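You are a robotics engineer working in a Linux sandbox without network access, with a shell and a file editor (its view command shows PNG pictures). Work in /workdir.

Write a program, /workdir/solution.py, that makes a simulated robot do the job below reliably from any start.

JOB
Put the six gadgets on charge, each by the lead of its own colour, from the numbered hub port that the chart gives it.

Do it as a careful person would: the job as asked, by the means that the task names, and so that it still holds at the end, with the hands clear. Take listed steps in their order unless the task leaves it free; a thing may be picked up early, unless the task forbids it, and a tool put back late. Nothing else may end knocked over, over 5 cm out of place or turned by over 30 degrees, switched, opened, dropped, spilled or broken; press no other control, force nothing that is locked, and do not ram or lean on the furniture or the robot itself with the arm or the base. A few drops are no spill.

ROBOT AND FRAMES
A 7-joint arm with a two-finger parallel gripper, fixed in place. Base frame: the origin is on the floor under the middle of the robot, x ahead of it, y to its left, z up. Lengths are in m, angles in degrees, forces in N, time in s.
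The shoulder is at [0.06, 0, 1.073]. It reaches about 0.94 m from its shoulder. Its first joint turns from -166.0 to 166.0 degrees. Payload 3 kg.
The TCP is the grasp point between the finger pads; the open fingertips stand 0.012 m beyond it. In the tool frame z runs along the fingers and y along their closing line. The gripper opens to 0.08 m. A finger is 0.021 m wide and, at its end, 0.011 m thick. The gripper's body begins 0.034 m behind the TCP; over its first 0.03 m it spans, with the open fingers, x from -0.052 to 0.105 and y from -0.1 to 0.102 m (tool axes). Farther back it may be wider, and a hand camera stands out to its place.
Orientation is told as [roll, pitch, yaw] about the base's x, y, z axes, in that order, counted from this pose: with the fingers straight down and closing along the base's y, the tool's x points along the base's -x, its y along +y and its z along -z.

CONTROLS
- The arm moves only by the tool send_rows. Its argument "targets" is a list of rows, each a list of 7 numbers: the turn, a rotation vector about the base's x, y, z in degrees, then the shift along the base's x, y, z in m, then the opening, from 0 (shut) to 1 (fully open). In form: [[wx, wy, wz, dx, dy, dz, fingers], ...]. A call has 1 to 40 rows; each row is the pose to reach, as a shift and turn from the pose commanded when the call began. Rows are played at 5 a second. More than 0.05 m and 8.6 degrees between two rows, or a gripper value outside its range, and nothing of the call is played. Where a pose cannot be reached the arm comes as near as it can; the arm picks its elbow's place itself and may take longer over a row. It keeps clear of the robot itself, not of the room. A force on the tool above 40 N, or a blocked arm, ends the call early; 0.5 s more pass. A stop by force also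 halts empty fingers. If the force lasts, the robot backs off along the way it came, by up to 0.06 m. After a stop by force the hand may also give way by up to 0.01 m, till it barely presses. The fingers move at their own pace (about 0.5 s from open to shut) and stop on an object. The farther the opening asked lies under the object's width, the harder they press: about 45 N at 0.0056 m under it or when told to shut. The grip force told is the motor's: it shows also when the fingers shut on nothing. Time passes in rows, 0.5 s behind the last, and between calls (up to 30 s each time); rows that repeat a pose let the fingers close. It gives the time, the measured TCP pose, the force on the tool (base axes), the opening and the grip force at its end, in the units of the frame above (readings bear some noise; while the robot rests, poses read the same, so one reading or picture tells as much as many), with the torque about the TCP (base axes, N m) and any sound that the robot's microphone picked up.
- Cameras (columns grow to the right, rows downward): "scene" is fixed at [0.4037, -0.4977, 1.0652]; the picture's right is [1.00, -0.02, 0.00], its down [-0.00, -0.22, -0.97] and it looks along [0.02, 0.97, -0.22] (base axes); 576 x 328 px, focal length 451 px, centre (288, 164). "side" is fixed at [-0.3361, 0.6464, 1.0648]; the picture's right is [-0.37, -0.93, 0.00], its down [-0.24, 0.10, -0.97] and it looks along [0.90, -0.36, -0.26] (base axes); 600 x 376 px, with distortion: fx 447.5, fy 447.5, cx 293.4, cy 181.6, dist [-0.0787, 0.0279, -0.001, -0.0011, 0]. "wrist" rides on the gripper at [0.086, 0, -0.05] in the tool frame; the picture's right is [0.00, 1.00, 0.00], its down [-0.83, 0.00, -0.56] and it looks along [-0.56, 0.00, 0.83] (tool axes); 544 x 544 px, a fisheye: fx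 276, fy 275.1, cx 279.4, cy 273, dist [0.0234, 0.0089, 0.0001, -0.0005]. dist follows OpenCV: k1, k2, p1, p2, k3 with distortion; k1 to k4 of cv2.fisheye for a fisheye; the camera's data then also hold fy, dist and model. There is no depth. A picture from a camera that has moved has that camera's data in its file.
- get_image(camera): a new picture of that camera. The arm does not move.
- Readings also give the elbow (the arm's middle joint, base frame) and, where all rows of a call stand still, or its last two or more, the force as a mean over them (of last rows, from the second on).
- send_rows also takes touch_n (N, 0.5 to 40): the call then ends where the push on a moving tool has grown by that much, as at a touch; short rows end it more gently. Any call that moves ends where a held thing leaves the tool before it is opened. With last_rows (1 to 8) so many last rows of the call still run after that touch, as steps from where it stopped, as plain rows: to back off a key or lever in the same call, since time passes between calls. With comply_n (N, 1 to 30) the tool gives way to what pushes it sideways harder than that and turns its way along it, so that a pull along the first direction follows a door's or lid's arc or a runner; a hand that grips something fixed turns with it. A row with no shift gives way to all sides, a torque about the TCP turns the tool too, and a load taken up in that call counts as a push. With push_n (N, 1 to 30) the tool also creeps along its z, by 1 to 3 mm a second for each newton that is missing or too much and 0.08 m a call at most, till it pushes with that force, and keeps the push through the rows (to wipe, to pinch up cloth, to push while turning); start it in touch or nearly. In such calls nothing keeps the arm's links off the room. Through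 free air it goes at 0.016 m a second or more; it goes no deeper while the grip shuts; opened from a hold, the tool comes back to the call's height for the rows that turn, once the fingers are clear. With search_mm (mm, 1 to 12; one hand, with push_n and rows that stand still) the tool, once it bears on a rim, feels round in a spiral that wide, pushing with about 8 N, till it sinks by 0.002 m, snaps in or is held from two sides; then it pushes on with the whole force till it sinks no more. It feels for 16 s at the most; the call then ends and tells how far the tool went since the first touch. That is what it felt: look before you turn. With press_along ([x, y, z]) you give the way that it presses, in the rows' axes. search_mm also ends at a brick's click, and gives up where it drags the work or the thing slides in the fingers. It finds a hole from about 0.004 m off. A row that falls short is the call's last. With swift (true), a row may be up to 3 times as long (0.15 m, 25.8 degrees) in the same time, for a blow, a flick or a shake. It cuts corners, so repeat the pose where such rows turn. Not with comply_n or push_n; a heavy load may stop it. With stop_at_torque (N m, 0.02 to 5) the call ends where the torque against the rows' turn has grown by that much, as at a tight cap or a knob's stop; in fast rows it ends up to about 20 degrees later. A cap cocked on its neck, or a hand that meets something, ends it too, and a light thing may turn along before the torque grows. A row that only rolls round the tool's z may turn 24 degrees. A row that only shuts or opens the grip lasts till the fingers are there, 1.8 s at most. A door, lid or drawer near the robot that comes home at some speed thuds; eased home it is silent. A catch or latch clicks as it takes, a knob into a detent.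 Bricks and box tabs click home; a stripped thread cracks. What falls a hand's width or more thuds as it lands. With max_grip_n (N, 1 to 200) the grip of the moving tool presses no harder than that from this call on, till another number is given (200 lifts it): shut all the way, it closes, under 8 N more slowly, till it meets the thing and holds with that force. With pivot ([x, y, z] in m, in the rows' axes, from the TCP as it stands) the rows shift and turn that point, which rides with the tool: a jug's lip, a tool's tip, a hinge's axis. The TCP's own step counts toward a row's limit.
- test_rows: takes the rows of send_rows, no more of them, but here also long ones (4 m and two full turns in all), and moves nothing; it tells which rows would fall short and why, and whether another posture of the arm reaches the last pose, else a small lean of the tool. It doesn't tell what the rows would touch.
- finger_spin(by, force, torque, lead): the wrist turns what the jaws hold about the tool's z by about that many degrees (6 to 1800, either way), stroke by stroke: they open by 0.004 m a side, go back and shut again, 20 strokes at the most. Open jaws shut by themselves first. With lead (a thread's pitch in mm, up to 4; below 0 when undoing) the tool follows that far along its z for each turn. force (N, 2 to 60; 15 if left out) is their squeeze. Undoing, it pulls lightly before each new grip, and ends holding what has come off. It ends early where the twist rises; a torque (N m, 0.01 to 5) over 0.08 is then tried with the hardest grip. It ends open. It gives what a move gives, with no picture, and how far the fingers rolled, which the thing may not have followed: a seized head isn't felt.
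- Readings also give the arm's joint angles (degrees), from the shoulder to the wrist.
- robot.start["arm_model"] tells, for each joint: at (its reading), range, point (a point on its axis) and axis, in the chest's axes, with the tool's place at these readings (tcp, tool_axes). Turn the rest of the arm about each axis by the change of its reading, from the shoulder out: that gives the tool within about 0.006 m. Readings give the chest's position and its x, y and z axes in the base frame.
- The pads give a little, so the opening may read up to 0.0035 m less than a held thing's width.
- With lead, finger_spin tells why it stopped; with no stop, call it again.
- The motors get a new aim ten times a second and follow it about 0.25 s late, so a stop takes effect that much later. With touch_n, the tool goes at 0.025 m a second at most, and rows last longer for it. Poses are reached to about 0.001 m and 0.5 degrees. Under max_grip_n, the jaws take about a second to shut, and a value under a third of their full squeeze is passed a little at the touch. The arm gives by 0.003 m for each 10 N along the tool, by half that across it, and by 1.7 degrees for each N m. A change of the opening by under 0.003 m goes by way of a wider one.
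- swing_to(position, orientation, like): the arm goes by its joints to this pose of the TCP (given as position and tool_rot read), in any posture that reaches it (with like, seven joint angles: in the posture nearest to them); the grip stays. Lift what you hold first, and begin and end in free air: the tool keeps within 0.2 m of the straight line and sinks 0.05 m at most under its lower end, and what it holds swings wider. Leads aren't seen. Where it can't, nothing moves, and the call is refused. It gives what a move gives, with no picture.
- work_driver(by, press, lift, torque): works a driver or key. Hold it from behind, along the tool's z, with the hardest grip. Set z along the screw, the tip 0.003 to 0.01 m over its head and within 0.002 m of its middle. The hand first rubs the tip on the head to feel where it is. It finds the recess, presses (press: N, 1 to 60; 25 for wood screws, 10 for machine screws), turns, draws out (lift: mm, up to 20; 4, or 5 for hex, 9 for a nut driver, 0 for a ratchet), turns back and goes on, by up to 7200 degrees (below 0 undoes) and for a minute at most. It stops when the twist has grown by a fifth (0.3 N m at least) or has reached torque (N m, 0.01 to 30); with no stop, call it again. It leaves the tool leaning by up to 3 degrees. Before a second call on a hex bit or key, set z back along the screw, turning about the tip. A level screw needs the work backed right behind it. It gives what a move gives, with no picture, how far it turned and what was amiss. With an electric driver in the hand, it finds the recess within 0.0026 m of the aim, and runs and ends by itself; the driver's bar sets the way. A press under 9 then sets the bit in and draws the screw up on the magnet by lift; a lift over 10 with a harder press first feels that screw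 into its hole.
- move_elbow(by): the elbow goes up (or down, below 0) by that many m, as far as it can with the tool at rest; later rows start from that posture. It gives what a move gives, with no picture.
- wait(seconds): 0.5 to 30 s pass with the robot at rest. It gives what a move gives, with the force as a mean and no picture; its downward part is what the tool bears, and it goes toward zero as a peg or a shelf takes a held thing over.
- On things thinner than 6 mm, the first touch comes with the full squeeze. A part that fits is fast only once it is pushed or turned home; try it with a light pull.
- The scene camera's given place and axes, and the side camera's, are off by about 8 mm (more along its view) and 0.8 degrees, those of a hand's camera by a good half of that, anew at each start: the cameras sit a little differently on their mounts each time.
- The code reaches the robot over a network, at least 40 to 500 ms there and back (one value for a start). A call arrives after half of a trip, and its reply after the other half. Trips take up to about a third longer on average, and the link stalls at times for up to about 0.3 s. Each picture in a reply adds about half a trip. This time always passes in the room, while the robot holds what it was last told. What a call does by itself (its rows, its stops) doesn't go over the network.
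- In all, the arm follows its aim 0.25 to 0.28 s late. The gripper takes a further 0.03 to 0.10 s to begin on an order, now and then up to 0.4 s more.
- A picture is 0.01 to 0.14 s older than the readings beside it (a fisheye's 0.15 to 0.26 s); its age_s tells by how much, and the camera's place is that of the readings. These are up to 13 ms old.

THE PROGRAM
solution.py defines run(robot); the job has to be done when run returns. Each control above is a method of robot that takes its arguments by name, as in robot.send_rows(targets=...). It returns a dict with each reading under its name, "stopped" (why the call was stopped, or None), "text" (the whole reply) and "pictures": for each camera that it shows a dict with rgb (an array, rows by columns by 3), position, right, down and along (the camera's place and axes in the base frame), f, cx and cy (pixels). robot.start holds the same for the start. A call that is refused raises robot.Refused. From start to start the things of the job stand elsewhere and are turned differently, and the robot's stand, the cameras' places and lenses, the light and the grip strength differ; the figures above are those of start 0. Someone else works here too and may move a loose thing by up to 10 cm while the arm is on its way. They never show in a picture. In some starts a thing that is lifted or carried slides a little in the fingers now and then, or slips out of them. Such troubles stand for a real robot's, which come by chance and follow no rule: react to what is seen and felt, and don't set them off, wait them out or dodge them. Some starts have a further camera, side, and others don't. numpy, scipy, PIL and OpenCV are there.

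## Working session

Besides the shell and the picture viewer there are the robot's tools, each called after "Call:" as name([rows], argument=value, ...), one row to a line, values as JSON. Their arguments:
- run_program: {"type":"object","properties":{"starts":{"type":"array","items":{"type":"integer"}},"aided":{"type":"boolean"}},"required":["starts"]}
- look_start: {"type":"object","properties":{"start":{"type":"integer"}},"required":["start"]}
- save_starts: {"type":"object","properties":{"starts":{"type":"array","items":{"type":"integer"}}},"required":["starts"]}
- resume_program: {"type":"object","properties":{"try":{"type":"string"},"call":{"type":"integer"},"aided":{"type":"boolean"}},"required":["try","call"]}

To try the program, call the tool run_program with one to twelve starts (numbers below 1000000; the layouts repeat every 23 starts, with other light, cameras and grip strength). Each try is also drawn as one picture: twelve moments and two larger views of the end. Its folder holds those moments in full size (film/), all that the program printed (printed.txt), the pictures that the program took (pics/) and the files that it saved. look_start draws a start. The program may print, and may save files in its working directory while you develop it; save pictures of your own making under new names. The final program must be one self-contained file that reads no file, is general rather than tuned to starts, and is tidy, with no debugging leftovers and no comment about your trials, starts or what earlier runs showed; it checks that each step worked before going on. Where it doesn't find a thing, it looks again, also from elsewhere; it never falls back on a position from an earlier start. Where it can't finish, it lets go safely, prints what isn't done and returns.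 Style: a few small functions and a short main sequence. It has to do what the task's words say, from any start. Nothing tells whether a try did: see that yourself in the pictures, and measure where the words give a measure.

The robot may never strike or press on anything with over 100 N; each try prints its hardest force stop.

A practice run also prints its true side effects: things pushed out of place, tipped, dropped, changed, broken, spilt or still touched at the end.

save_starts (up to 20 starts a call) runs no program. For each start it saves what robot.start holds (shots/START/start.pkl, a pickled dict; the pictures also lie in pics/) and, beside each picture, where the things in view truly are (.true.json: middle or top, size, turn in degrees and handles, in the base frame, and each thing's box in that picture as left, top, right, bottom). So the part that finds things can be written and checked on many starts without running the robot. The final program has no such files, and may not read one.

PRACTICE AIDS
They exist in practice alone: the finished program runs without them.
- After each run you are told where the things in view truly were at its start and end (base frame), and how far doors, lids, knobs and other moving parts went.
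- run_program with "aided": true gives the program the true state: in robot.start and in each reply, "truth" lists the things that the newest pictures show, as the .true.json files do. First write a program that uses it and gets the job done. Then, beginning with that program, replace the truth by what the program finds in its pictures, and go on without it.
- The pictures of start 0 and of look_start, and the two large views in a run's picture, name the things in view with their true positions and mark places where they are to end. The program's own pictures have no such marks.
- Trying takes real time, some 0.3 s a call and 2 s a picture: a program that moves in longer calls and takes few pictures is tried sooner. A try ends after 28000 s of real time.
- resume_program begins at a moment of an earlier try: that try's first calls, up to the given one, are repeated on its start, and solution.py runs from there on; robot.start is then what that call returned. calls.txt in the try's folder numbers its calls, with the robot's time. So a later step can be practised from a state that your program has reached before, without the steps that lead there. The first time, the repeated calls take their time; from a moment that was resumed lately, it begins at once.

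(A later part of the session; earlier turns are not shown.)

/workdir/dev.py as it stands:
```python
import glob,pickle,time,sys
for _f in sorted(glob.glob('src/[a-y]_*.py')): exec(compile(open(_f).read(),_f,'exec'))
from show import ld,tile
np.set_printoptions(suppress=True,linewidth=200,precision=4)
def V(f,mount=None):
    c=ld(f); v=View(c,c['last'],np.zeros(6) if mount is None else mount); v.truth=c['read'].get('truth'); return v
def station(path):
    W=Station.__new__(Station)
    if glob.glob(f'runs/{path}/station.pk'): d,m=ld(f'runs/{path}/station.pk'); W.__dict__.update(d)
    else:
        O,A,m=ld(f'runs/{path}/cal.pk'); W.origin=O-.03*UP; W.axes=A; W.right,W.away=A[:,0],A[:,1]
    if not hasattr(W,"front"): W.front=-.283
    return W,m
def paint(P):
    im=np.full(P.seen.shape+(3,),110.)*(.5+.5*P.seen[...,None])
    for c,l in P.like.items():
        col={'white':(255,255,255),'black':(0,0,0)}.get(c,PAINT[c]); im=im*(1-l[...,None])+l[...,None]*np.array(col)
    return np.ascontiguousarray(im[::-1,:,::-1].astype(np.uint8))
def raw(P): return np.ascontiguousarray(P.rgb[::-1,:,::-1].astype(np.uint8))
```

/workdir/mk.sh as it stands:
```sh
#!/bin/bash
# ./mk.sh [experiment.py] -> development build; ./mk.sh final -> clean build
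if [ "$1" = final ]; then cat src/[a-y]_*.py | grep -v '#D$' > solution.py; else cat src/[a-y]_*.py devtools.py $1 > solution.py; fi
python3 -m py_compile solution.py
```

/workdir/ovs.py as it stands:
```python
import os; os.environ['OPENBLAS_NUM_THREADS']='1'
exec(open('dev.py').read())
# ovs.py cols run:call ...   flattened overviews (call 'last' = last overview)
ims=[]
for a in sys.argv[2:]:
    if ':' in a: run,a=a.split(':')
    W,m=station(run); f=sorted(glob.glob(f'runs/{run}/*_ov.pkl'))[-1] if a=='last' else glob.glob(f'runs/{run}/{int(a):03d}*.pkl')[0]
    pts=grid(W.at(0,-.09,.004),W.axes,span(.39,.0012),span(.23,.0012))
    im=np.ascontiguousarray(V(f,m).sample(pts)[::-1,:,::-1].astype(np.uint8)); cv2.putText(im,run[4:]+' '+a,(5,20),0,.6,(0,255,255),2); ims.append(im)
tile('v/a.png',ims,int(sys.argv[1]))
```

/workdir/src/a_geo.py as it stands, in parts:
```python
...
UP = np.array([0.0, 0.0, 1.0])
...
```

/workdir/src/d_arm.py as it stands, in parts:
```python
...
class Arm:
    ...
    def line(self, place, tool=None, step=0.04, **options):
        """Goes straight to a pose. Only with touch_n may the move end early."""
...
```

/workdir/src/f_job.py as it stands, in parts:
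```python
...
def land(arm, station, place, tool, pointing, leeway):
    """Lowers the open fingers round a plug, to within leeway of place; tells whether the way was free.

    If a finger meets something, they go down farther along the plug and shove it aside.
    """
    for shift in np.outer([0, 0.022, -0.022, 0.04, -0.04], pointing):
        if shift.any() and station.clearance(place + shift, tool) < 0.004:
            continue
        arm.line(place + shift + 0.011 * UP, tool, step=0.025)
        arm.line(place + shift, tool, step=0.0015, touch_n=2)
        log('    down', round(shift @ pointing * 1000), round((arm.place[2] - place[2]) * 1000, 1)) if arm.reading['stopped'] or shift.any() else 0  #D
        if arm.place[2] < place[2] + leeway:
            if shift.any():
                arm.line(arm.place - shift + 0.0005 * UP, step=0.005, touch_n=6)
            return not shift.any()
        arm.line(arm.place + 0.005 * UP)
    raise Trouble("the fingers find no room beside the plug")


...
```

```bash
cd /workdir; for s in 45 47 48 51 53 55 58 60 63 66; do echo $s $(grep -c DROP runs/023_start$s/log.txt) $(tail -2 runs/023_start$s/log.txt | tr '\n' ' '); done; python3 lg.py 023_start45 | cut -c1-330
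```

```text
45 12 1672 !! Not done: not plugged in are the blue lead's hub plug, the blue lead's gadget plug, the white lead's hub plug, the white lead's gadget plug 1672 END t 3121.7
47 14 1998 !! Not done: not plugged in are the yellow lead's hub plug, the white lead's hub plug, the white lead's gadget plug 1998 END t 3292.1
48 1 515 !! All six gadgets are plugged in. 515 END t 856.2
51 3 725 !! All six gadgets are plugged in. 725 END t 1347.2
53 4 757 !! All six gadgets are plugged in. 757 END t 1276.2
55 2 671 !! All six gadgets are plugged in. 671 END t 1216.6
58 8 1230 !! Not done: not plugged in are the black lead's hub plug, the black lead's gadget plug 1230 END t 2595.7
60 7 781 !! All six gadgets are plugged in. 781 END t 1608.3
63 2 548 !! All six gadgets are plugged in. 548 END t 976.2
66 3 986 !! All six gadgets are plugged in. 986 END t 1949.3
##### 023_start45
24 white hub 1 ; (-86,-101) d-8 w15 s0.84 h0.0 c0.0 t90 ; L45 skew 12 ^-0.1 w152 ; DROP at 150 -80 169 ; !! white: the arm was stopped (the held thing left the tool)
55 white hub 2 ; (122,-121) d178 w8 s0.79 h6.9 c0.21 t107 ; L0 ^8.0 w078 ; spot (115,-190) d1760.00 ; topple -1
74 blue hub 1 ; (-293,-71) d-32 w14 s0.87 h0.0 c0.17 t90 ; L45 ^1.0 w149 ; DROP at -174 -198 366 ; HEARD thud ; !! blue: the arm was stopped (the held thing left the tool)
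104 yellow hub 1 ; (-142,-200) d38 w15 s0.90 h0.0 c0.24 t90 ; L45 ^1.6 w149 ; in 0 1 22 y0 t0 ; push -10 snap
137 yellow gadget 2 ; (10,-122) d173 w12 s0.86 h1.6 c0.34 t75 ; down 0 0.8 ; L0 ^2.7 w12 ; spot (130,-248) d-1470.00
155 yellow gadget 3 ; (123,-250) d-148 w10 s0.87 h1.3 c0.06 t90 ; L45 ^1.5 w07 ; spot (-160,-248) d1520.00 ; topple 1
178 yellow gadget 4 ; (-170,-245) d129 w12 s0.86 h0.0 c0.09 t90 ; L45 ^0.6 w12 ; in -1 1 21 y-1 t0 ; push -4.3 snap
204 white hub 3 ; (198,-169) d-167 w8 s0.85 h1.5 c0.19 t90 ; down 0 0.4 ; L0 ^1.8 w072 ; spot (265,-160) d-1480.00 ; topple 1
227 white hub 4 ; (132,-184) d-149 w9 s0.83 h4.9 c0.06 t104 ; L0 ^5.5 w08 ; spot (-200,-160) d900.00 trail ; topple -1
251 white hub 5 ; (111,-167) d-71 w12 s0.86 h0.0 c0.23 t87 ; L0 ^0.9 w118 ; spot (-155,-160) d900.00 trail
279 white hub 6 ; (158,-187) d-126 w14 s0.75 h5.9 c0.56 t65 ; L45 ^0.2 w151 ; DROP at 150 -80 170 ; !! white: the arm was stopped (the held thing left the tool)
312 white hub 7 ; (211,-49) d5 w15 s0.75 h0.1 c0.79 t90 ; L45 ^3.0 w081 ; spot (265,-120) d-110.00 ; topple -1
338 black hub 1 ; (164,-84) d0 w15 s0.88 h0.0 c0.2 ; L45 ^-0.3 w149 ; DROP at 91 -210 359 ; HEARD thud ; !! black: the arm was stopped (the held thing left the tool)
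366 black hub 2 ; (131,-236) d24 w15 s0.73 h3.8 c0.19 t88 ; L45 ^1.1 w159 ; spot (165,-248) d120.00
388 white hub 8 ; (213,-180) d-82 w14 s0.90 h1.3 c0.36 t93 ; L45 ^2.8 w085 ; spot (305,-160) d-900.00 trail ; topple 1
416 green hub 1 ; (165,-149) d19 w14 s0.90 h0.0 c0.33 t90 ; L45 ^1.1 w147 ; in 0 0 23 y-1 t1 ; push -10.8 snap
447 green gadget 2 ; (105,-123) d-177 w12 s0.87 h1.5 c0.84 t76 ; down 0 4.0 ; down 22 0.4 ; L0 ^2.3 w118 ; spot (-100,-248) d1520.00 ; taut 0.335 1.0, -0.6, -0.2
469 green gadget 3 ; (-115,-241) d137 w11 s0.85 h2.1 c0.14 t90 ; L45 ^-0.1 w119 ; DROP at -58 24 139 ; !! green: the arm was stopped (the held thing left the tool)
495 green gadget 4 ; pull out -0.2 -0.4 -0.5 0.015 ; HEARD pop ; in -1 0 23 y0 t3 ; push -9.7 snap
542 green gadget 5 ; (18,-221) d-93 w12 s0.86 h0.0 c0.29 t92 ; L45 ^0.8 w12 ; DROP at -26 -70 145 ; !! green: the arm was stopped (the held thing left the tool)
566 green gadget 6 ; pull out 0.1 0.6 -0.6 0.0151 ; HEARD pop ; in -1 -1 22 y0 t1 ; push -9.6 snap
622 green gadget 7 ; (15,-213) d-85 w12 s0.87 h0.0 c0.26 t92 ; L45 ^0.4 w12 ; in 1 0 23 y0 t2 ; push -4.7 ; search -10.5 snap
653 black hub 3 ; (162,-239) d10 w15 s0.90 h2.6 c0.17 ; L45 ^0.9 w155 ; DROP at 91 -234 280 ; HEARD thud ; !! black: the arm was stopped (the held thing left the tool)
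682 black hub 4 ; (58,-217) d60 w14 s0.90 h0.7 c0.24 ; L45 ^1.2 w168 ; spot (20,-248) d580.00
704 black hub 5 ; (13,-245) d67 w15 s0.84 h3.9 c0.21 ; L45 ^-0.3 w15 ; in ; push -1.3 ; search -10.1 snap
736 black gadget 6 ; (118,-124) d164 w11 s0.88 h0.0 c0.3 ; L0 ^1.6 w116 ; spot (220,-248) d-1520.00
754 black gadget 7 ; (218,-247) d-170 w8 s0.89 h0.1 c0.03 ; L0 ^1.8 w069 ; spot (270,-220) d-1410.00 ; topple 1
774 black gadget 8 ; (257,-226) d-158 w11 s0.87 h0.0 c0.08 ; L45 ^0.4 w119 ; in ; push -5.3 ; search -7.7 snap
799 red hub 1 ; (-23,-121) d33 w15 s0.89 h0.0 c0.18 t90 ; L45 ^1.0 w148 ; in -1 0 23 y-1 t0 ; push -10.7 snap
833 red gadget 2 ; (-49,-144) d179 w12 s0.87 h3.9 c0.03 t77 ; L0 ^3.8 w132 ; spot (20,-248) d-1560.00
851 red gadget 3 ; (8,-249) d177 w12 s0.85 h0.0 c0.16 t92 ; L45 ^1.0 w12 ; in -1 1 23 y0 t0 ; push -8 snap
877 blue hub 2 ; (-247,-187) d-172 w15 s0.84 h2.7 c0.14 t77 ; L45 ^0.7 w152 ; in -2 2 25 y0 t9 ; push -3.7 ; search -10.5 ; push -10.8 ; in -1 -1 25 y0 t10 ; push -4.9 ; search -10.5 ; push -10.6 ; in -2 4 25 y0 t7 ; push -3.9 ; search -4.3 ; !! blue: the plug does not snap home ; spot (-195,-120) d170.00
929 blue hub 3 ; (-200,-117) d26 w15 s0.87 h2.0 c0.01 t89 ; L45 ^0.6 w165 ; spot (-150,-120) d100.00
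956 blue hub 4 ; (-151,-115) d11 w15 s0.78 h2.8 c0.0 t90 ; L45 skew 6 ^1.5 w078 ; spot (-200,-160) d900.00 trail ; DROP at 99 -161 363 ; HEARD thud ; !! Trouble: the arm was stopped (the held thing left the tool)
984 blue hub 5 ; (105,-182) d-15 w9 s0.87 h4.0 c0.18 t90 ; L0 ^2.6 w077 ; spot (85,-220) d-80.00 ; topple 1
1007 blue hub 6 ; (74,-218) d-2 w9 s0.88 h3.3 c0.1 t90 ; L0 ^4.2 w074 ; spot (40,-248) d70.00 ; topple -1
1030 blue hub 7 ; (53,-248) d7 w9 s0.85 h4.3 c0.07 t90 ; L0 ^5.3 w076 ; spot (200,-160) d-900.00 trail ; DROP at 53 -160 380 ; HEARD thud ; !! Trouble: the arm was stopped (the held thing left the tool)
1054 blue hub 8 ; (-138,-173) d-42 w9 s0.89 h3.5 c0.03 t90 ; L0 ^3.5 w076 ; spot (-140,-220) d-390.00 ; topple -1
1073 blue hub 9 ; (-130,-228) d-39 w9 s0.87 h4.7 c0.06 t90 ; L0 ^4.7 w078 ; spot (-90,-248) d-400.00 ; topple 1
1096 white hub 9 ; (34,-193) d111 w12 s0.86 h0.0 c0.04 t84 ; L0 ^1.3 w116 ; spot (-245,-160) d900.00 trail
1123 white hub 10 ; (70,-169) d-36 w8 s0.84 h5.0 c0.0 t90 ; down 0 0.7 ; L0 ^6.5 w075 ; spot (60,-120) d-220.00 ; topple 1
1146 white hub 11 ; (50,-117) d-22 w9 s0.82 h3.0 c0.0 t90 ; L0 ^2.5 w076 ; spot (-285,-160) d900.00 trail ; DROP at 51 -149 296 ; HEARD thud ; !! Trouble: the arm was stopped (the held thing left the tool)
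1165 blue hub 10 ; (-99,-242) d-41 w9 s0.87 h4.4 c0.07 t90 ; L0 ^4.9 w073 ; spot (245,-160) d-900.00 trail ; topple -1
1192 blue hub 11 ; (242,-179) d-148 w8 s0.84 h6.3 c0.02 t80 ; L0 ^6.7 w073 ; spot (225,-220) d-1440.00 ; topple 1
1216 blue hub 12 ; (211,-231) d-179 w9 s0.84 h6.9 c0.08 t78 ; L0 ^6.2 w076 ; spot (170,-248) d1730.00 ; topple -1
1235 blue hub 13 ; (184,-246) d160 w9 s0.87 h3.6 c0.03 t90 ; L0 ^3.3 w076 ; spot (160,-160) d-900.00 trail ; topple 1
1259 blue hub 14 ; (153,-178) d-135 w9 s0.86 h5.9 c0.01 t76 ; L0 ^6.1 w079 ; spot (135,-220) d-1300.00 ; topple -1
1278 blue hub 15 ; (143,-206) d-156 w10 s0.89 h2.8 c0.03 t90 ; L0 ^3.0 w075 ; spot (115,-248) d-1560.00 ; topple 1
1297 blue hub 16 ; (103,-252) d178 w10 s0.88 h3.7 c0.05 t90 ; L0 ^3.3 w074 ; spot (-235,-160) d900.00 trail ; topple -1
1321 blue hub 17 ; (-239,-177) d50 w9 s0.86 h6.0 c0.0 t76 ; L0 ^5.8 w079 ; spot (-210,-220) d400.00 ; topple 1
1344 blue hub 18 ; (-217,-228) d39 w9 s0.88 h4.8 c0.03 t90 ; L0 ^4.0 w077 ; spot (-260,-248) d410.00 ; topple -1
1363 white hub 12 ; (145,-112) d-96 w12 s0.86 h0.0 c0.02 t80 ; L0 skew 6 ^0.8 w121 ; spot (-115,-160) d900.00 trail
1389 white hub 13 ; (198,-154) d-31 w8 s0.85 h5.5 c0.17 t90 ; L0 ^4.9 w075 ; spot (225,-120) d-260.00 ; topple -1
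1412 white hub 14 ; (233,-126) d-26 w8 s0.84 h4.2 c0.39 t90 ; L0 ^4.6 w076 ; spot (-215,-190) d900.00 trail ; topple 1
1439 white hub 15 ; (-200,-200) d133 w11 s0.87 h4.3 c0.0 t90 ; L0 ^5.0 w075 ; spot (-160,-220) d1270.00 ; topple -1
1464 white hub 16 ; (-164,-215) d128 w13 s0.86 h3.5 c0.01 t90 ; L45 ^0.3 w078 ; spot (-115,-220) d1190.00 ; topple 1
1491 white hub 17 ; (-123,-218) d116 w13 s0.81 h3.5 c0.0 t90 ; L45 ^2.7 w082 ; spot (250,-190) d-900.00 trail ; topple -1
1534 white hub 18 ; (-40,-161) d100 w12 s0.86 h0.0 c0.07 t70 ; L0 ^-0.1 w121 ; spot (-260,-190) d900.00 trail
1561 white hub 19 ; (52,-193) d-36 w7 s0.84 h5.3 c0.0 t90 ; L0 ^6.1 w076 ; spot (55,-248) d-360.00 ; topple -1
1584 blue hub 19 ; (-248,-237) d36 w9 s0.86 h5.8 c0.01 t78 ; L0 ^7.2 w075 ; spot (-170,-160) d900.00 trail ; DROP at -247 -179 297 ; HEARD thud ; !! Trouble: the arm was stopped (the held thing left the tool)
1603 blue hub 20 ; (-354,-218) d22 w9 s0.88 h3.8 c0.0 t90 ; L0 ^3.7 w074 ; spot (-320,-190) d80.00 ; topple -1
1629 white hub 20 ; (51,-249) d-47 w11 s0.87 h1.6 c0.0 t90 ; L0 ^2.0 w074 ; spot (160,-160) d-900.00 trail ; DROP at -139 -160 364 ; HEARD thud ; !! Trouble: the arm was stopped (the held thing left the tool) ; !! Not done: not plugged in are the blue leads hub plug, the blue leads gadget plug, the white leads hub plug, ; END t 
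```

```bash
cd /workdir && python3 ovs.py 3 023_start45:984 1007 1030 1054 1192 1216 1259 1439 1464 && python3 lg.py 023_start47 | cut -c1-260 | awk 'NR>0' | head -90
```

```text
##### 023_start47
22 blue hub 1 ; (-312,-133) d-16 w14 s0.88 h0.0 c0.35 t90 ; L45 ^1.7 w15 ; DROP at -149 -78 170 ; HEARD thud ; !! blue: the arm was stopped (the held thing left the tool)
54 blue hub 2 ; (-122,-118) d148 w15 s0.86 h5.2 c0.32 t72 ; L0 ^5.5 w165 ; spot (-180,-120) d1280.00
71 blue hub 3 ; (-175,-117) d127 w15 s0.74 h1.6 c0.05 t90 ; down 0 10.9 ; down 22 8.9 ; down 40 3.5 ; L45 skew 6 ^8.3 w001 ; !! blue: the fingers shut on nothing
96 blue hub 4 ; (-163,-111) d135 w15 s0.85 h3.0 c0.16 t90 ; L0 ^2.7 w168 ; spot (-150,-160) d1300.00 ; DROP at -150 -160 42 ; !! Trouble: the arm was stopped (the held thing left the tool)
117 yellow hub 1 ; (-109,-178) d11 w15 s0.88 h0.0 c0.27 t90 ; L45 skew 18 ^1.5 w149 ; in -0 0 20 y-1 t0 ; push -7.4 snap
150 yellow gadget 2 ; (27,-154) d175 w8 s0.85 h1.7 c0.13 t88 ; down 0 0.5 ; L0 ^2.3 w067 ; spot (100,-249) d-1520.00 ; topple -1
170 yellow gadget 3 ; (97,-248) d-175 w12 s0.85 h0.0 c0.13 t90 ; L45 ^1.5 w116 ; in 0 1 22 y0 t1 ; push -2.1 ; search -7.8 snap
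200 white hub 1 ; (-89,-114) d10 w15 s0.86 h0.0 c0.0 t90 ; L45 skew 12 ^-0.2 w148 ; DROP at 31 -184 380 ; HEARD thud ; !! white: the arm was stopped (the held thing left the tool)
226 black hub 1 ; (157,-133) d12 w14 s0.90 h0.0 c0.23 ; L45 ^2.0 w146 ; in ; push -10.4 snap
260 black gadget 2 ; (125,-119) d168 w12 s0.83 h0.1 c0.12 ; L0 ^0.6 w116 ; spot (220,-249) d-1520.00
279 black gadget 3 ; (205,-253) d-177 w12 s0.86 h0.0 c0.25 ; L45 ^0.2 w119 ; DROP at 234 -100 197 ; HEARD thud ; !! black: the arm was stopped (the held thing left the tool)
301 black gadget 4 ; (267,-136) d-173 w9 s0.81 h0.3 c0.87 t90 ; down 0 5.8 ; down 22 5.6 ; down -22 6.0 ; down 40 5.6 ; down -40 6.1 ; !! black: the fingers find no room beside the plug
327 black gadget 5 ; (267,-136) d-171 w8 s0.82 h1.4 c0.7 t90 ; L0 ^-0.1 w072 ; spot (260,-249) d-1460.00 ; topple 1
353 black gadget 6 ; (253,-245) d-164 w11 s0.84 h0.0 c0.16 ; L45 ^0.5 w12 ; in ; push -8.5 snap
380 green hub 1 ; (250,-116) d-45 w14 s0.88 h0.0 c0.24 t90 ; L45 ^0.4 w149 ; in 0 0 23 y0 t1 ; push -10.7 snap
413 green gadget 2 ; (-6,-149) d-153 w12 s0.85 h0.0 c0.35 t90 ; L45 skew -18 ^-0.1 w119 ; in 1 2 19 y0 t0 ; push 0.1 ; search -4.8 ; push -10.4 ; regrip ; push -11.5 ; in -1 7 28 y1 t43 ; push -11.6 ; push -11.3 ; regrip ; push -11.5 ; in 0 15 26 y-2 t49 ; pus
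466 green gadget 3 ; pull out -0.2 -0 1 0.0153 ; HEARD pop ; in 2 0 21 y0 t1 ; push -7.8 snap
517 green gadget 4 ; pull out -0.4 -0.3 0.1 0.015 ; HEARD pop ; DROP at 31 -159 398 ; HEARD thud ; !! green: the arm was stopped (the held thing left the tool)
579 red hub 1 ; (73,-95) d-13 w12 s0.87 h0.0 c0.2 t90 ; down 0 5.4 ; down 22 10.3 ; down -22 -0.6 ; L0 ^0.5 w116 ; spot (200,-160) d-900.00 trail
611 red hub 2 ; (-159,-138) d86 w15 s0.88 h0.0 c0.62 t80 ; L45 ^0.6 w146 ; in 0 0 26 y0 t4 ; push -13.4 snap
647 red gadget 3 ; (-77,-123) d171 w7 s0.84 h4.8 c0.02 t78 ; L0 ^4.6 w071 ; spot (-220,-249) d1520.00 ; taut 0.329 1.3, 0.4, -0.1 ; topple -1
667 red gadget 4 ; (-212,-248) d140 w11 s0.83 h0.0 c0.14 t95 ; L45 ^1.3 w115 ; in 1 1 22 y0 t1 ; push -7.8 snap
691 blue hub 5 ; (-148,-162) d172 w15 s0.85 h2.2 c0.23 t75 ; L45 skew -18 ^-0.0 w15 ; DROP at -150 -79 170 ; HEARD thud ; !! blue: the arm was stopped (the held thing left the tool)
720 blue hub 6 ; (-197,-158) d-82 w14 s0.70 h1.8 c0.02 t87 ; down 0 7.5 ; down 22 -0.8 ; L45 ^1.4 w163 ; spot (200,-190) d-900.00 trail
750 white hub 2 ; (-11,-180) d47 w15 s0.86 h0.1 c0.0 t77 ; down 0 0.3 ; L45 ^0.5 w149 ; DROP at 151 -209 360 ; HEARD thud ; !! white: the arm was stopped (the held thing left the tool)
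777 white hub 3 ; (128,-222) d78 w16 s0.86 h1.9 c0.05 t74 ; L45 ^-0.3 w151 ; in -0 -1 22 y1 t13 ; push -1 ; search -6.4 ; push -6.4 ; in -0 -2 23 y1 t14 ; push -2.3 ; search -6.1 ; push -6.9 ; in 1 4 23 y1 t15 ; push -1.6 ; search -1.5 ; !! white: the plug doe
832 blue hub 7 ; (214,-187) d-83 w14 s0.75 h0.0 c0.27 t90 ; L45 ^1.6 w149 ; DROP at 30 -184 380 ; HEARD thud, thud ; !! blue: the arm was stopped (the held thing left the tool)
857 blue hub 8 ; (-5,-110) d132 w15 s0.80 h2.6 c0.24 t103 ; down 0 2.7 ; L0 ^5.5 w148 ; spot (40,-160) d1320.00 ; DROP at 34 -157 45 ; HEARD pop ; !! Trouble: the arm was stopped (the held thing left the tool)
878 blue hub 9 ; (28,-124) d94 w15 s0.86 h0.0 c0.19 t97 ; down 0 3.8 ; down 22 4.6 ; down -22 4.8 ; down 40 1.5 ; L0 ^2.4 w ; !! blue: the fingers shut on nothing
903 white hub 4 ; (14,-229) d140 w13 s0.74 h4.4 c0.31 t102 ; L45 ^1.5 w082 ; spot (60,-220) d1320.00 ; topple 1
951 white hub 5 ; (46,-223) d145 w13 s0.82 h1.7 c0.02 t90 ; L0 ^2.3 w079 ; spot (-200,-160) d900.00 trail ; topple -1
1001 white hub 6 ; (-195,-169) d62 w11 s0.81 h5.3 c0.0 t90 ; L0 ^10.4 w074 ; spot (-155,-190) d460.00 ; topple 1
1039 white hub 7 ; (-160,-198) d65 w12 s0.83 h1.8 c0.0 t90 ; L0 ^2.4 w159 ; spot (-160,-249) d620.00
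1060 white hub 8 ; (-160,-248) d63 w12 s0.82 h2.3 c0.0 t90 ; L0 ^2.5 w079 ; spot (-245,-160) d900.00 trail ; DROP at -160 -181 296 ; HEARD thud ; !! Trouble: the arm was stopped (the held thing left the tool)
1098 white hub 9 ; (-70,-123) d-26 w16 s0.83 h1.4 c0.0 t90 ; L45 ^1.2 w166 ; spot (-95,-160) d-170.00
1121 green hub 5 ; (139,-172) d-117 w14 s0.87 h0.0 c0.48 t90 ; down 0 4.7 ; down 22 4.7 ; down -22 3.0 ; L45 ^5.3 w002 ; !! green: the fingers shut on nothing
1146 green hub 6 ; (134,-173) d-117 w15 s0.88 h0.0 c0.59 t89 ; L45 ^1.7 w165 ; spot (120,-220) d-1110.00
1166 green hub 7 ; (125,-220) d-119 w14 s0.87 h0.0 c0.35 t90 ; L45 ^1.3 w149 ; in 0 0 22 y0 t1 ; push -9.2 snap
1199 green gadget 8 ; (49,-165) d-160 w7 s0.86 h1.6 c0.34 t90 ; L0 ^3.1 w068 ; spot (160,-249) d-1520.00 ; DROP at 160 -249 45 ; !! Trouble: the arm was stopped (the held thing left the tool)
1218 green gadget 9 ; (105,-238) d124 w8 s0.84 h2.0 c0.07 t102 ; L0 ^2.3 w071 ; spot (-100,-249) d1520.00 ; topple 1
1238 green gadget 10 ; (-115,-240) d87 w7 s0.84 h2.4 c0.04 t98 ; L0 ^2.8 w069 ; spot (-155,-220) d1400.00 ; topple -1
1259 green gadget 11 ; (-165,-203) d77 w7 s0.86 h2.1 c0.08 t95 ; L0 ^2.8 w065 ; spot (-60,-249) d1600.00 ; topple 1
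1282 green gadget 12 ; (-54,-261) d120 w11 s0.82 h3.6 c0.04 t102 ; L45 ^-0.4 w134 ; spot (200,-249) d-1460.00
1305 green gadget 13 ; (198,-258) d-174 w7 s0.86 h0.6 c0.11 t90 ; L0 ^0.5 w067 ; spot (225,-220) d-1380.00 ; topple 1
1325 green gadget 14 ; pull out 0.2 -0.5 1.5 0.0148 ; HEARD pop ; in 0 0 21 y2 t1 ; push -7.5 snap ; !! yellow: its hub plug has come out
1369 yellow hub 4 ; !! yellow: no plug of it shows within reach
1396 yellow hub 8 ; !! yellow: no plug of it shows within reach
1423 green gadget 15 ; (58,-180) d95 w11 s0.83 h2.9 c0.23 t99 ; L45 ^3.2 w073 ; spot (160,-249) d-1520.00 ; topple -1
1448 green gadget 16 ; (168,-263) d168 w7 s0.85 h1.2 c0.1 t90 ; L0 ^1.1 w073 ; spot (215,-220) d-1400.00 ; topple 1
1468 green gadget 17 ; (206,-238) d178 w7 s0.85 h1.1 c0.11 t90 ; L0 ^1.9 w068 ; spot (115,-249) d-1610.00 ; topple -1
1488 green gadget 18 ; (118,-252) d161 w12 s0.85 h0.0 c0.2 t90 ; L45 ^-0.3 w119 ; in 0 -0 22 y-1 t1 ; push -9 snap
1517 yellow hub 12 ; !! yellow: no plug of it shows within reach
1544 yellow hub 16 ; !! yellow: no plug of it shows within reach
1571 blue hub 10 ; (71,-131) d75 w14 s0.87 h0.0 c0.14 t90 ; L45 ^0.3 w146 ; in 0 1 23 y0 t0 ; push -9.9 snap
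1607 blue gadget 11 ; (-76,-170) d-177 w11 s0.79 h0.3 c0.78 t76 ; down 0 4.2 ; down 22 -0.1 ; L0 ^0.7 w115 ; spot (-20,-249) d-1520.00
1629 blue gadget 12 ; (-30,-248) d-151 w7 s0.85 h2.8 c0.01 t85 ; L0 ^3.6 w07 ; spot (30,-220) d-1410.00 ; topple 1
1649 blue gadget 13 ; (20,-226) d-146 w11 s0.84 h0.0 c0.06 t90 ; L45 ^0.6 w117 ; in -1 1 22 y0 t1 ; push -2 ; search -9.1 snap
1678 white hub 10 ; (-87,-143) d-45 w14 s0.79 h3.7 c0.0 t74 ; L45 ^2.1 w167 ; spot (-135,-120) d-230.00 ; DROP at -135 -120 44 ; !! Trouble: the arm was stopped (the held thing left the tool)
1702 white hub 11 ; (-108,-132) d-22 w15 s0.79 h2.4 c0.0 t90 ; L45 ^0.6 w167 ; spot (200,-160) d-900.00 trail
1730 white hub 12 ; (204,-160) d-63 w16 s0.85 h1.2 c0.34 t90 ; L45 ^1.3 w166 ; spot (150,-160) d-410.00
1757 white hub 13 ; (156,-156) d-61 w15 s0.86 h0.0 c0.3 t90 ; L45 ^-0.3 w078 ; spot (105,-160) d-400.00 ; topple -1
1786 white hub 14 ; (89,-167) d-89 w15 s0.89 h0.8 c0.0 t90 ; L45 ^0.8 w077 ; spot (250,-160) d-900.00 trail ; DROP at -49 -160 364 ; HEARD thud ; !! Trouble: the arm was stopped (the held thing left the tool)
1812 white hub 15 ; (-176,-197) d-167 w8 s0.84 h5.4 c0.0 t90 ; L0 ^6.2 w073 ; spot (-215,-220) d-1710.00 ; topple -1
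1835 white hub 16 ; (-201,-215) d179 w9 s0.83 h5.2 c0.04 t90 ; L0 ^5.2 w074 ; spot (-250,-249) d1690.00 ; topple 1
1859 white hub 17 ; (-260,-245) d158 w8 s0.81 h5.8 c0.01 t90 ; L0 ^6.0 w075 ; spot (-285,-160) d900.00 trail ; topple -1
1887 white hub 18 ; (-37,-175) d-57 w12 s0.86 h0.0 c0.0 t90 ; L0 ^1.6 w116 ; spot (290,-160) d-900.00 trail
1914 yellow hub 20 ; (-16,-95) d128 w15 s0.83 h4.7 c0.19 t67 ; L0 skew 12 ^5.1 w155 ; spot (-80,-160) d1500.00
1932 white hub 19 ; (-32,-165) d140 w8 s0.83 h3.9 c0.0 t90 ; L0 ^3.8 w074 ; spot (-55,-220) d1320.00 ; topple -1
1955 white hub 20 ; (-40,-225) d145 w7 s0.80 h6.2 c0.0 t90 ; L0 ^6.4 w074 ; spot (-145,-160) d900.00 trail ; topple 1 ; !! Not done: not plugged in are the yellow leads hub plug, the white leads hub plug, the white leads gadget pl ; END t 3292.1
```

View /workdir/v/a.png

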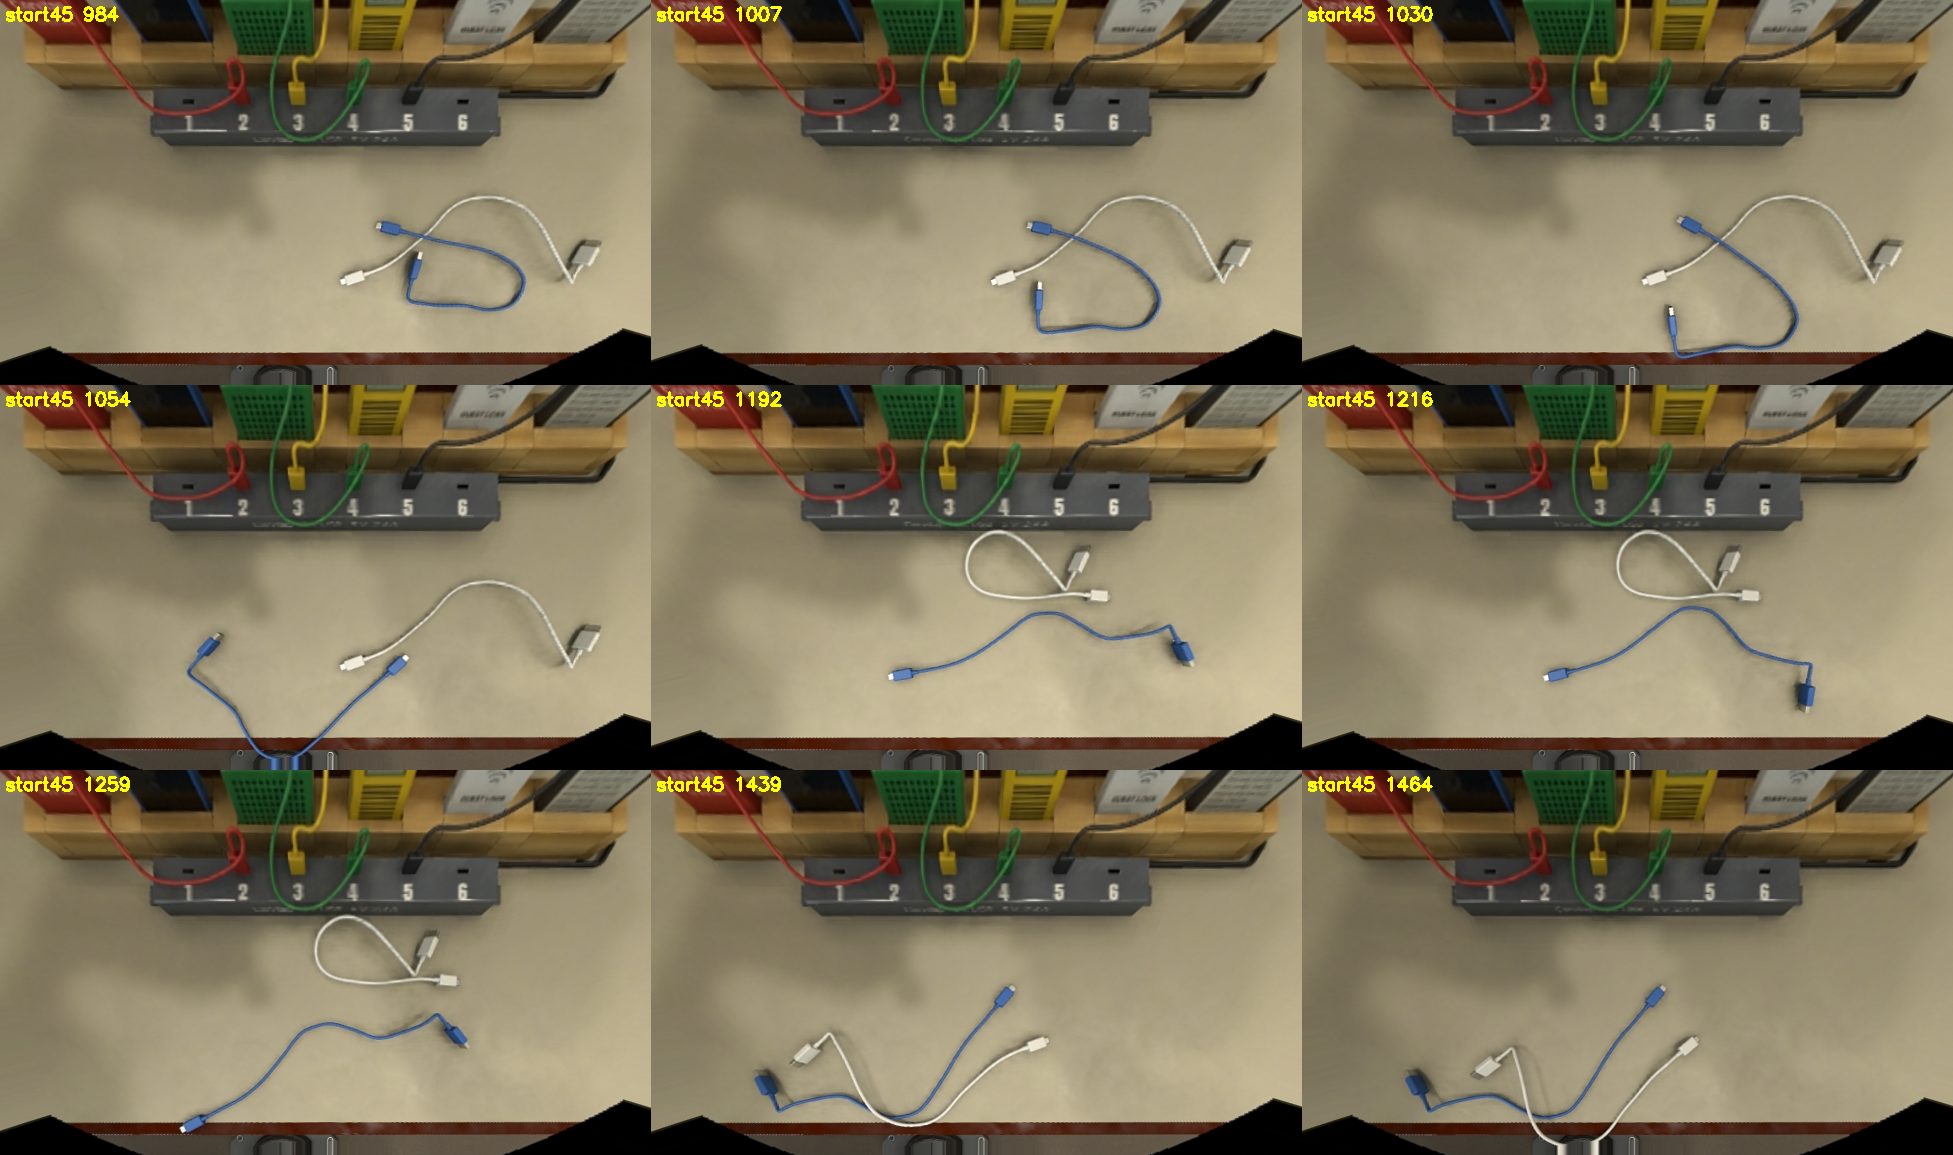

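```bash
cd /workdir && grep -h -B3 STOP runs/023*/log.txt | cut -c1-170; python3 lg.py -f 023_start58 023_start66 | cut -c1-420 | grep -v -E '^[0-9]+ [a-z]+ gadget [0-9]+ ; [^!D]*$'
```

```text
498     pair [['(105,-130) d-141 w12 s0.90', '(135,-133) d175 w10 s0.82'], ['(135,-134) d177 w7 s0.88', '(103,-129) d-141 w11 s0.83']]
498   plug (135,-133) d176 w8 s0.85 lift 0.0 clutter 0.05 
502     down 0 17.3
504     STOP send_rows stopped in row 2: the force on the tool passed its limit at 40 N (the readings are from after the stop); the commanded pose is now [0.6159, 0.1246,
##### 023_start58
27 white hub 1 ; (-68,-126) d2 w15 s0.88 h0.0 c0.0 t90 ; L45 skew 6 ^1.6 w147 ; DROP at 150 -235 281 ; HEARD thud ; !! white: the arm was stopped (the held thing left the tool)
56 white hub 2 ; (145,-224) d116 w14 s0.76 h1.1 c0.41 t90 ; L45 ^0.3 w16 ; spot (100,-190) d920.00
82 white hub 3 ; (98,-192) d95 w15 s0.90 h0.0 c0.01 t90 ; L45 ^0.4 w168 ; spot (95,-249) d920.00
103 white hub 4 ; (89,-248) d117 w15 s0.84 h3.4 c0.14 t73 ; L45 ^0.5 w161 ; spot (130,-160) d-900.00 trail
201 blue gadget 4 ; (-295,-240) d129 w11 s0.85 h0.0 c0.06 t90 ; L45 ^-0.6 w117 ; DROP at -223 -100 212 ; HEARD thud ; !! blue: the arm was stopped (the held thing left the tool)
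520 red hub 1 ; (13,-128) d-9 w15 s0.89 h0.0 c0.17 t90 ; L45 skew 6 ^-0.5 w152 ; DROP at -90 -13 100 ; !! red: the arm was stopped (the held thing left the tool)
554 red hub 2 ; (-52,-148) d153 w12 s0.86 h0.0 c0.12 t90 ; L0 ^-1.0 w125 ; spot (-35,-190) d1500.00 ; DROP at -35 -190 42 ; !! Trouble: the arm was stopped (the held thing left the tool)
573 red hub 3 ; (-40,-183) d147 w12 s0.85 h0.0 c0.12 t90 ; L0 ^0.2 w121 ; spot (-200,-160) d900.00 trail
594 red hub 4 ; (116,-144) d-143 w15 s0.83 h4.1 c0.2 t103 ; L45 ^-0.6 w163 ; spot (-155,-160) d900.00 trail
654 red gadget 6 ; (-143,-165) d-172 w12 s0.84 h3.0 c0.12 t66 ; L45 skew 18 ^-0.3 w119 ; in 1 4 22 y0 t5 ; push -0.6 ; search -0.8 ; in -0 0 21 y-1 t5 ; push -0.8 ; search -1 ; in 1 6 21 y0 t5 ; push -0.5 ; search -0.9 ; !! red: the plug does not snap home ; spot (-235,-249) d1500.00
718 black hub 1 ; (166,-76) d-6 w14 s0.85 h0.0 c0.18 ; L45 ^1.1 w151 ; DROP at 90 -209 359 ; HEARD thud ; !! black: the arm was stopped (the held thing left the tool)
746 black hub 2 ; (133,-176) d1 w11 s0.84 h0.0 c0.0 ; L0 ^-0.5 w138 ; spot (90,-190) d110.00
774 black hub 3 ; (87,-190) d19 w9 s0.86 h0.9 c0.04 ; L0 ^0.5 w074 ; spot (50,-160) d200.00 ; topple 1
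793 black hub 4 ; (49,-186) d37 w7 s0.86 h0.9 c0.03 ; L0 ^-0.3 w069 ; spot (-200,-160) d900.00 trail ; topple -1
820 black hub 5 ; (126,-159) d-44 w15 s0.89 h0.1 c0.08 ; L45 ^0.3 w168 ; spot (100,-120) d-250.00
843 black hub 6 ; (101,-116) d-27 w15 s0.88 h0.8 c0.0 ; L45 ^-0.8 w163 ; spot (50,-120) d-100.00 ; DROP at 50 -120 44 ; !! Trouble: the arm was stopped (the held thing left the tool)
869 black hub 7 ; (54,-121) d-42 w15 s0.88 h2.7 c0.0 ; L45 ^0.6 w17 ; spot (200,-160) d-900.00 trail
896 black hub 8 ; (207,-164) d-70 w14 s0.88 h3.1 c0.0 ; L45 ^3.2 w078 ; spot (200,-220) d-670.00 ; topple -1
920 black hub 9 ; (204,-211) d-86 w15 s0.86 h1.5 c0.0 ; L45 ^0.6 w082 ; spot (155,-220) d-680.00 ; topple 1
944 black hub 10 ; (170,-233) d-99 w15 s0.86 h0.9 c0.0 ; L45 ^-0.8 w079 ; spot (-245,-160) d900.00 trail ; topple -1
974 black hub 11 ; (70,-171) d-59 w12 s0.86 h0.0 c0.05 ; L0 ^0.9 w118 ; spot (-155,-160) d900.00 trail ; DROP at 145 -160 364 ; HEARD thud ; !! Trouble: the arm was stopped (the held thing left the tool)
1000 black hub 12 ; (145,-201) d64 w9 s0.88 h3.0 c0.07 ; L0 ^4.1 w079 ; spot (115,-249) d640.00 ; topple -1
1024 black hub 13 ; (120,-236) d54 w9 s0.88 h4.4 c0.06 ; L0 ^4.2 w08 ; spot (250,-160) d-900.00 trail ; topple 1
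1052 black hub 14 ; (243,-151) d-97 w14 s0.80 h6.8 c0.0 ; L45 ^5.7 w078 ; spot (215,-120) d-720.00 ; topple -1 ; !! Trouble: the arm fell short
1077 black hub 15 ; (220,-120) d-83 w14 s0.77 h14.2 c0.0 ; L45 skew 18 ^3.9 w005 ; !! black: the fingers shut on nothing
1096 black hub 16 ; (221,-109) d-77 w15 s0.79 h7.7 c0.0 ; L45 skew 18 ^0.9 w075 ; spot (165,-120) d-400.00 ; topple 1
1121 black hub 17 ; (182,-119) d-72 w14 s0.83 h8.2 c0.0 ; L45 skew 6 ^2.9 w078 ; spot (295,-160) d-900.00 trail ; topple -1
1149 black hub 18 ; (298,-153) d-125 w14 s0.74 h6.2 c0.05 ; L45 ^5.3 w083 ; spot (330,-120) d-1000.00 ; topple 1
1172 black hub 19 ; (325,-138) d-122 w14 s0.73 h7.0 c0.03 ; L45 ^6.1 w078 ; spot (340,-190) d-1150.00 ; DROP at 341 -190 45 ; !! Trouble: the arm was stopped (the held thing left the tool)
1195 black hub 20 ; (7,-143) d58 w11 s0.85 h0.0 c0.08 ; L0 ^2.3 w116 ; spot (-285,-160) d900.00 trail ; !! Not done: not plugged in are the black leads hub plug, the black leads gadget plug ; END t 2595.7
##### 023_start66
265 yellow hub 1 ; (-161,-169) d24 w16 s0.70 h1.0 c0.26 t90 ; L45 ^1.9 w148 ; DROP at -31 -12 100 ; !! yellow: the arm was stopped (the held thing left the tool)
299 yellow hub 2 ; !! yellow: no plug of it shows within reach
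322 yellow hub 6 ; !! yellow: no plug of it shows within reach
441 black hub 1 ; (156,-107) d-8 w14 s0.87 h0.0 c0.24 ; down 0 -0.6 ; L45 ^1.7 w146 ; in ; push -1.8 ; search -7.3 ; push -7.1 ; in ; push -1.7 ; search -7.2 ; push -6.9 ; in ; push -6.9 ; search -7.1 ; push -6.8 ; !! black: the plug does not snap home ; spot (90,-120) d-10.00 ; DROP at 91 -119 69 ; !! Trouble: the arm was stopped (the held thing left the tool)
494 black hub 2 ; (135,-133) d176 w8 s0.85 h0.0 c0.05 ; down 0 17.3 ; STOP send_rows stopped in row 2: the force on the tool passed its limit at 40 N (the readings are from after t ; !! black: the arm was stopped (stopped in row 2: the force on the tool passed its limit at 40 N (the readings 
509 black hub 3 ; (135,-134) d176 w9 s0.84 h0.0 c0.05 ; down 0 17.3 ; down 22 17.8 ; down -22 2.5 ; L0 ^3.7 w067 ; spot (175,-160) d-1770.00 ; topple 1
535 black hub 4 ; (162,-161) d-177 w8 s0.85 h0.8 c0.01 ; L0 ^1.9 w072 ; spot (-200,-160) d900.00 trail ; topple -1
563 black hub 5 ; (125,-125) d-141 w15 s0.84 h4.7 c0.15 ; L0 ^2.9 w166 ; spot (115,-190) d-1390.00
580 black hub 6 ; (115,-189) d-138 w15 s0.87 h4.1 c0.2 ; L45 ^1.8 w16 ; spot (65,-190) d-1320.00
600 black hub 7 ; (67,-193) d-133 w15 s0.84 h3.9 c0.18 ; L45 ^1.8 w166 ; spot (220,-160) d-900.00 trail
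691 yellow hub 10 ; (-25,-162) d139 w12 s0.71 h0.0 c0.12 t90 ; L0 ^2.1 w117 ; spot (200,-160) d-900.00 trail
721 yellow hub 11 ; (-120,-147) d25 w15 s0.80 h6.2 c0.2 t103 ; L45 ^1.7 w164 ; spot (-105,-190) d200.00
744 yellow hub 12 ; (-107,-183) d20 w15 s0.77 h5.4 c0.25 t105 ; L45 ^1.7 w166 ; spot (-210,-160) d900.00 trail
772 yellow hub 13 ; (-222,-157) d39 w15 s0.86 h4.6 c0.13 t105 ; L45 ^1.7 w157 ; spot (-255,-190) d410.00
870 yellow gadget 17 ; (-209,-224) d146 w12 s0.68 h0.0 c0.11 t90 ; L45 ^1.9 w118 ; DROP at 52 50 159 ; !! yellow: the arm was stopped (the held thing left the tool)
896 yellow gadget 18 ; pull out -0.5 -0.5 1.8 0.015 ; HEARD pop ; in 1 -1 25 y-1 t2 ; push -7.8 snap
943 yellow gadget 19 ; (-48,-202) d178 w12 s0.76 h0.0 c0.13 t90 ; down 0 -0.8 ; L45 ^1.7 w117 ; in 0 -1 19 y-0 t1 ; push -2.5 snap ; !! All six gadgets are plugged in ; END t 1949.3
```

```bash
cd /workdir && python3 - <<'E'
def sub(p,*pairs):
    s=open(p).read()
    for a,b in pairs:
        assert s.count(a)==1,(p,a,s.count(a)); s=s.replace(a,b)
    open(p,'w').write(s)
sub('src/f_job.py',
('''        arm.line(place + shift + 0.011 * UP, tool, step=0.025)
''','''        arm.line(place + shift + (hover - place[2]) * UP, tool, step=0.025)
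'''),
('''    for shift in np.outer([0, 0.022, -0.022, 0.04, -0.04], pointing):
''','''    hover = place[2] + 0.018
    for shift in np.outer([0, 0.022, -0.022, 0.04, -0.04], pointing):
'''),
('''        arm.line(arm.place + 0.005 * UP)
    raise''','''        hover = arm.place[2] + 0.007
        arm.line(arm.place + 0.007 * UP)
    raise'''))
E
./mk.sh
```

```text
(no output)
```

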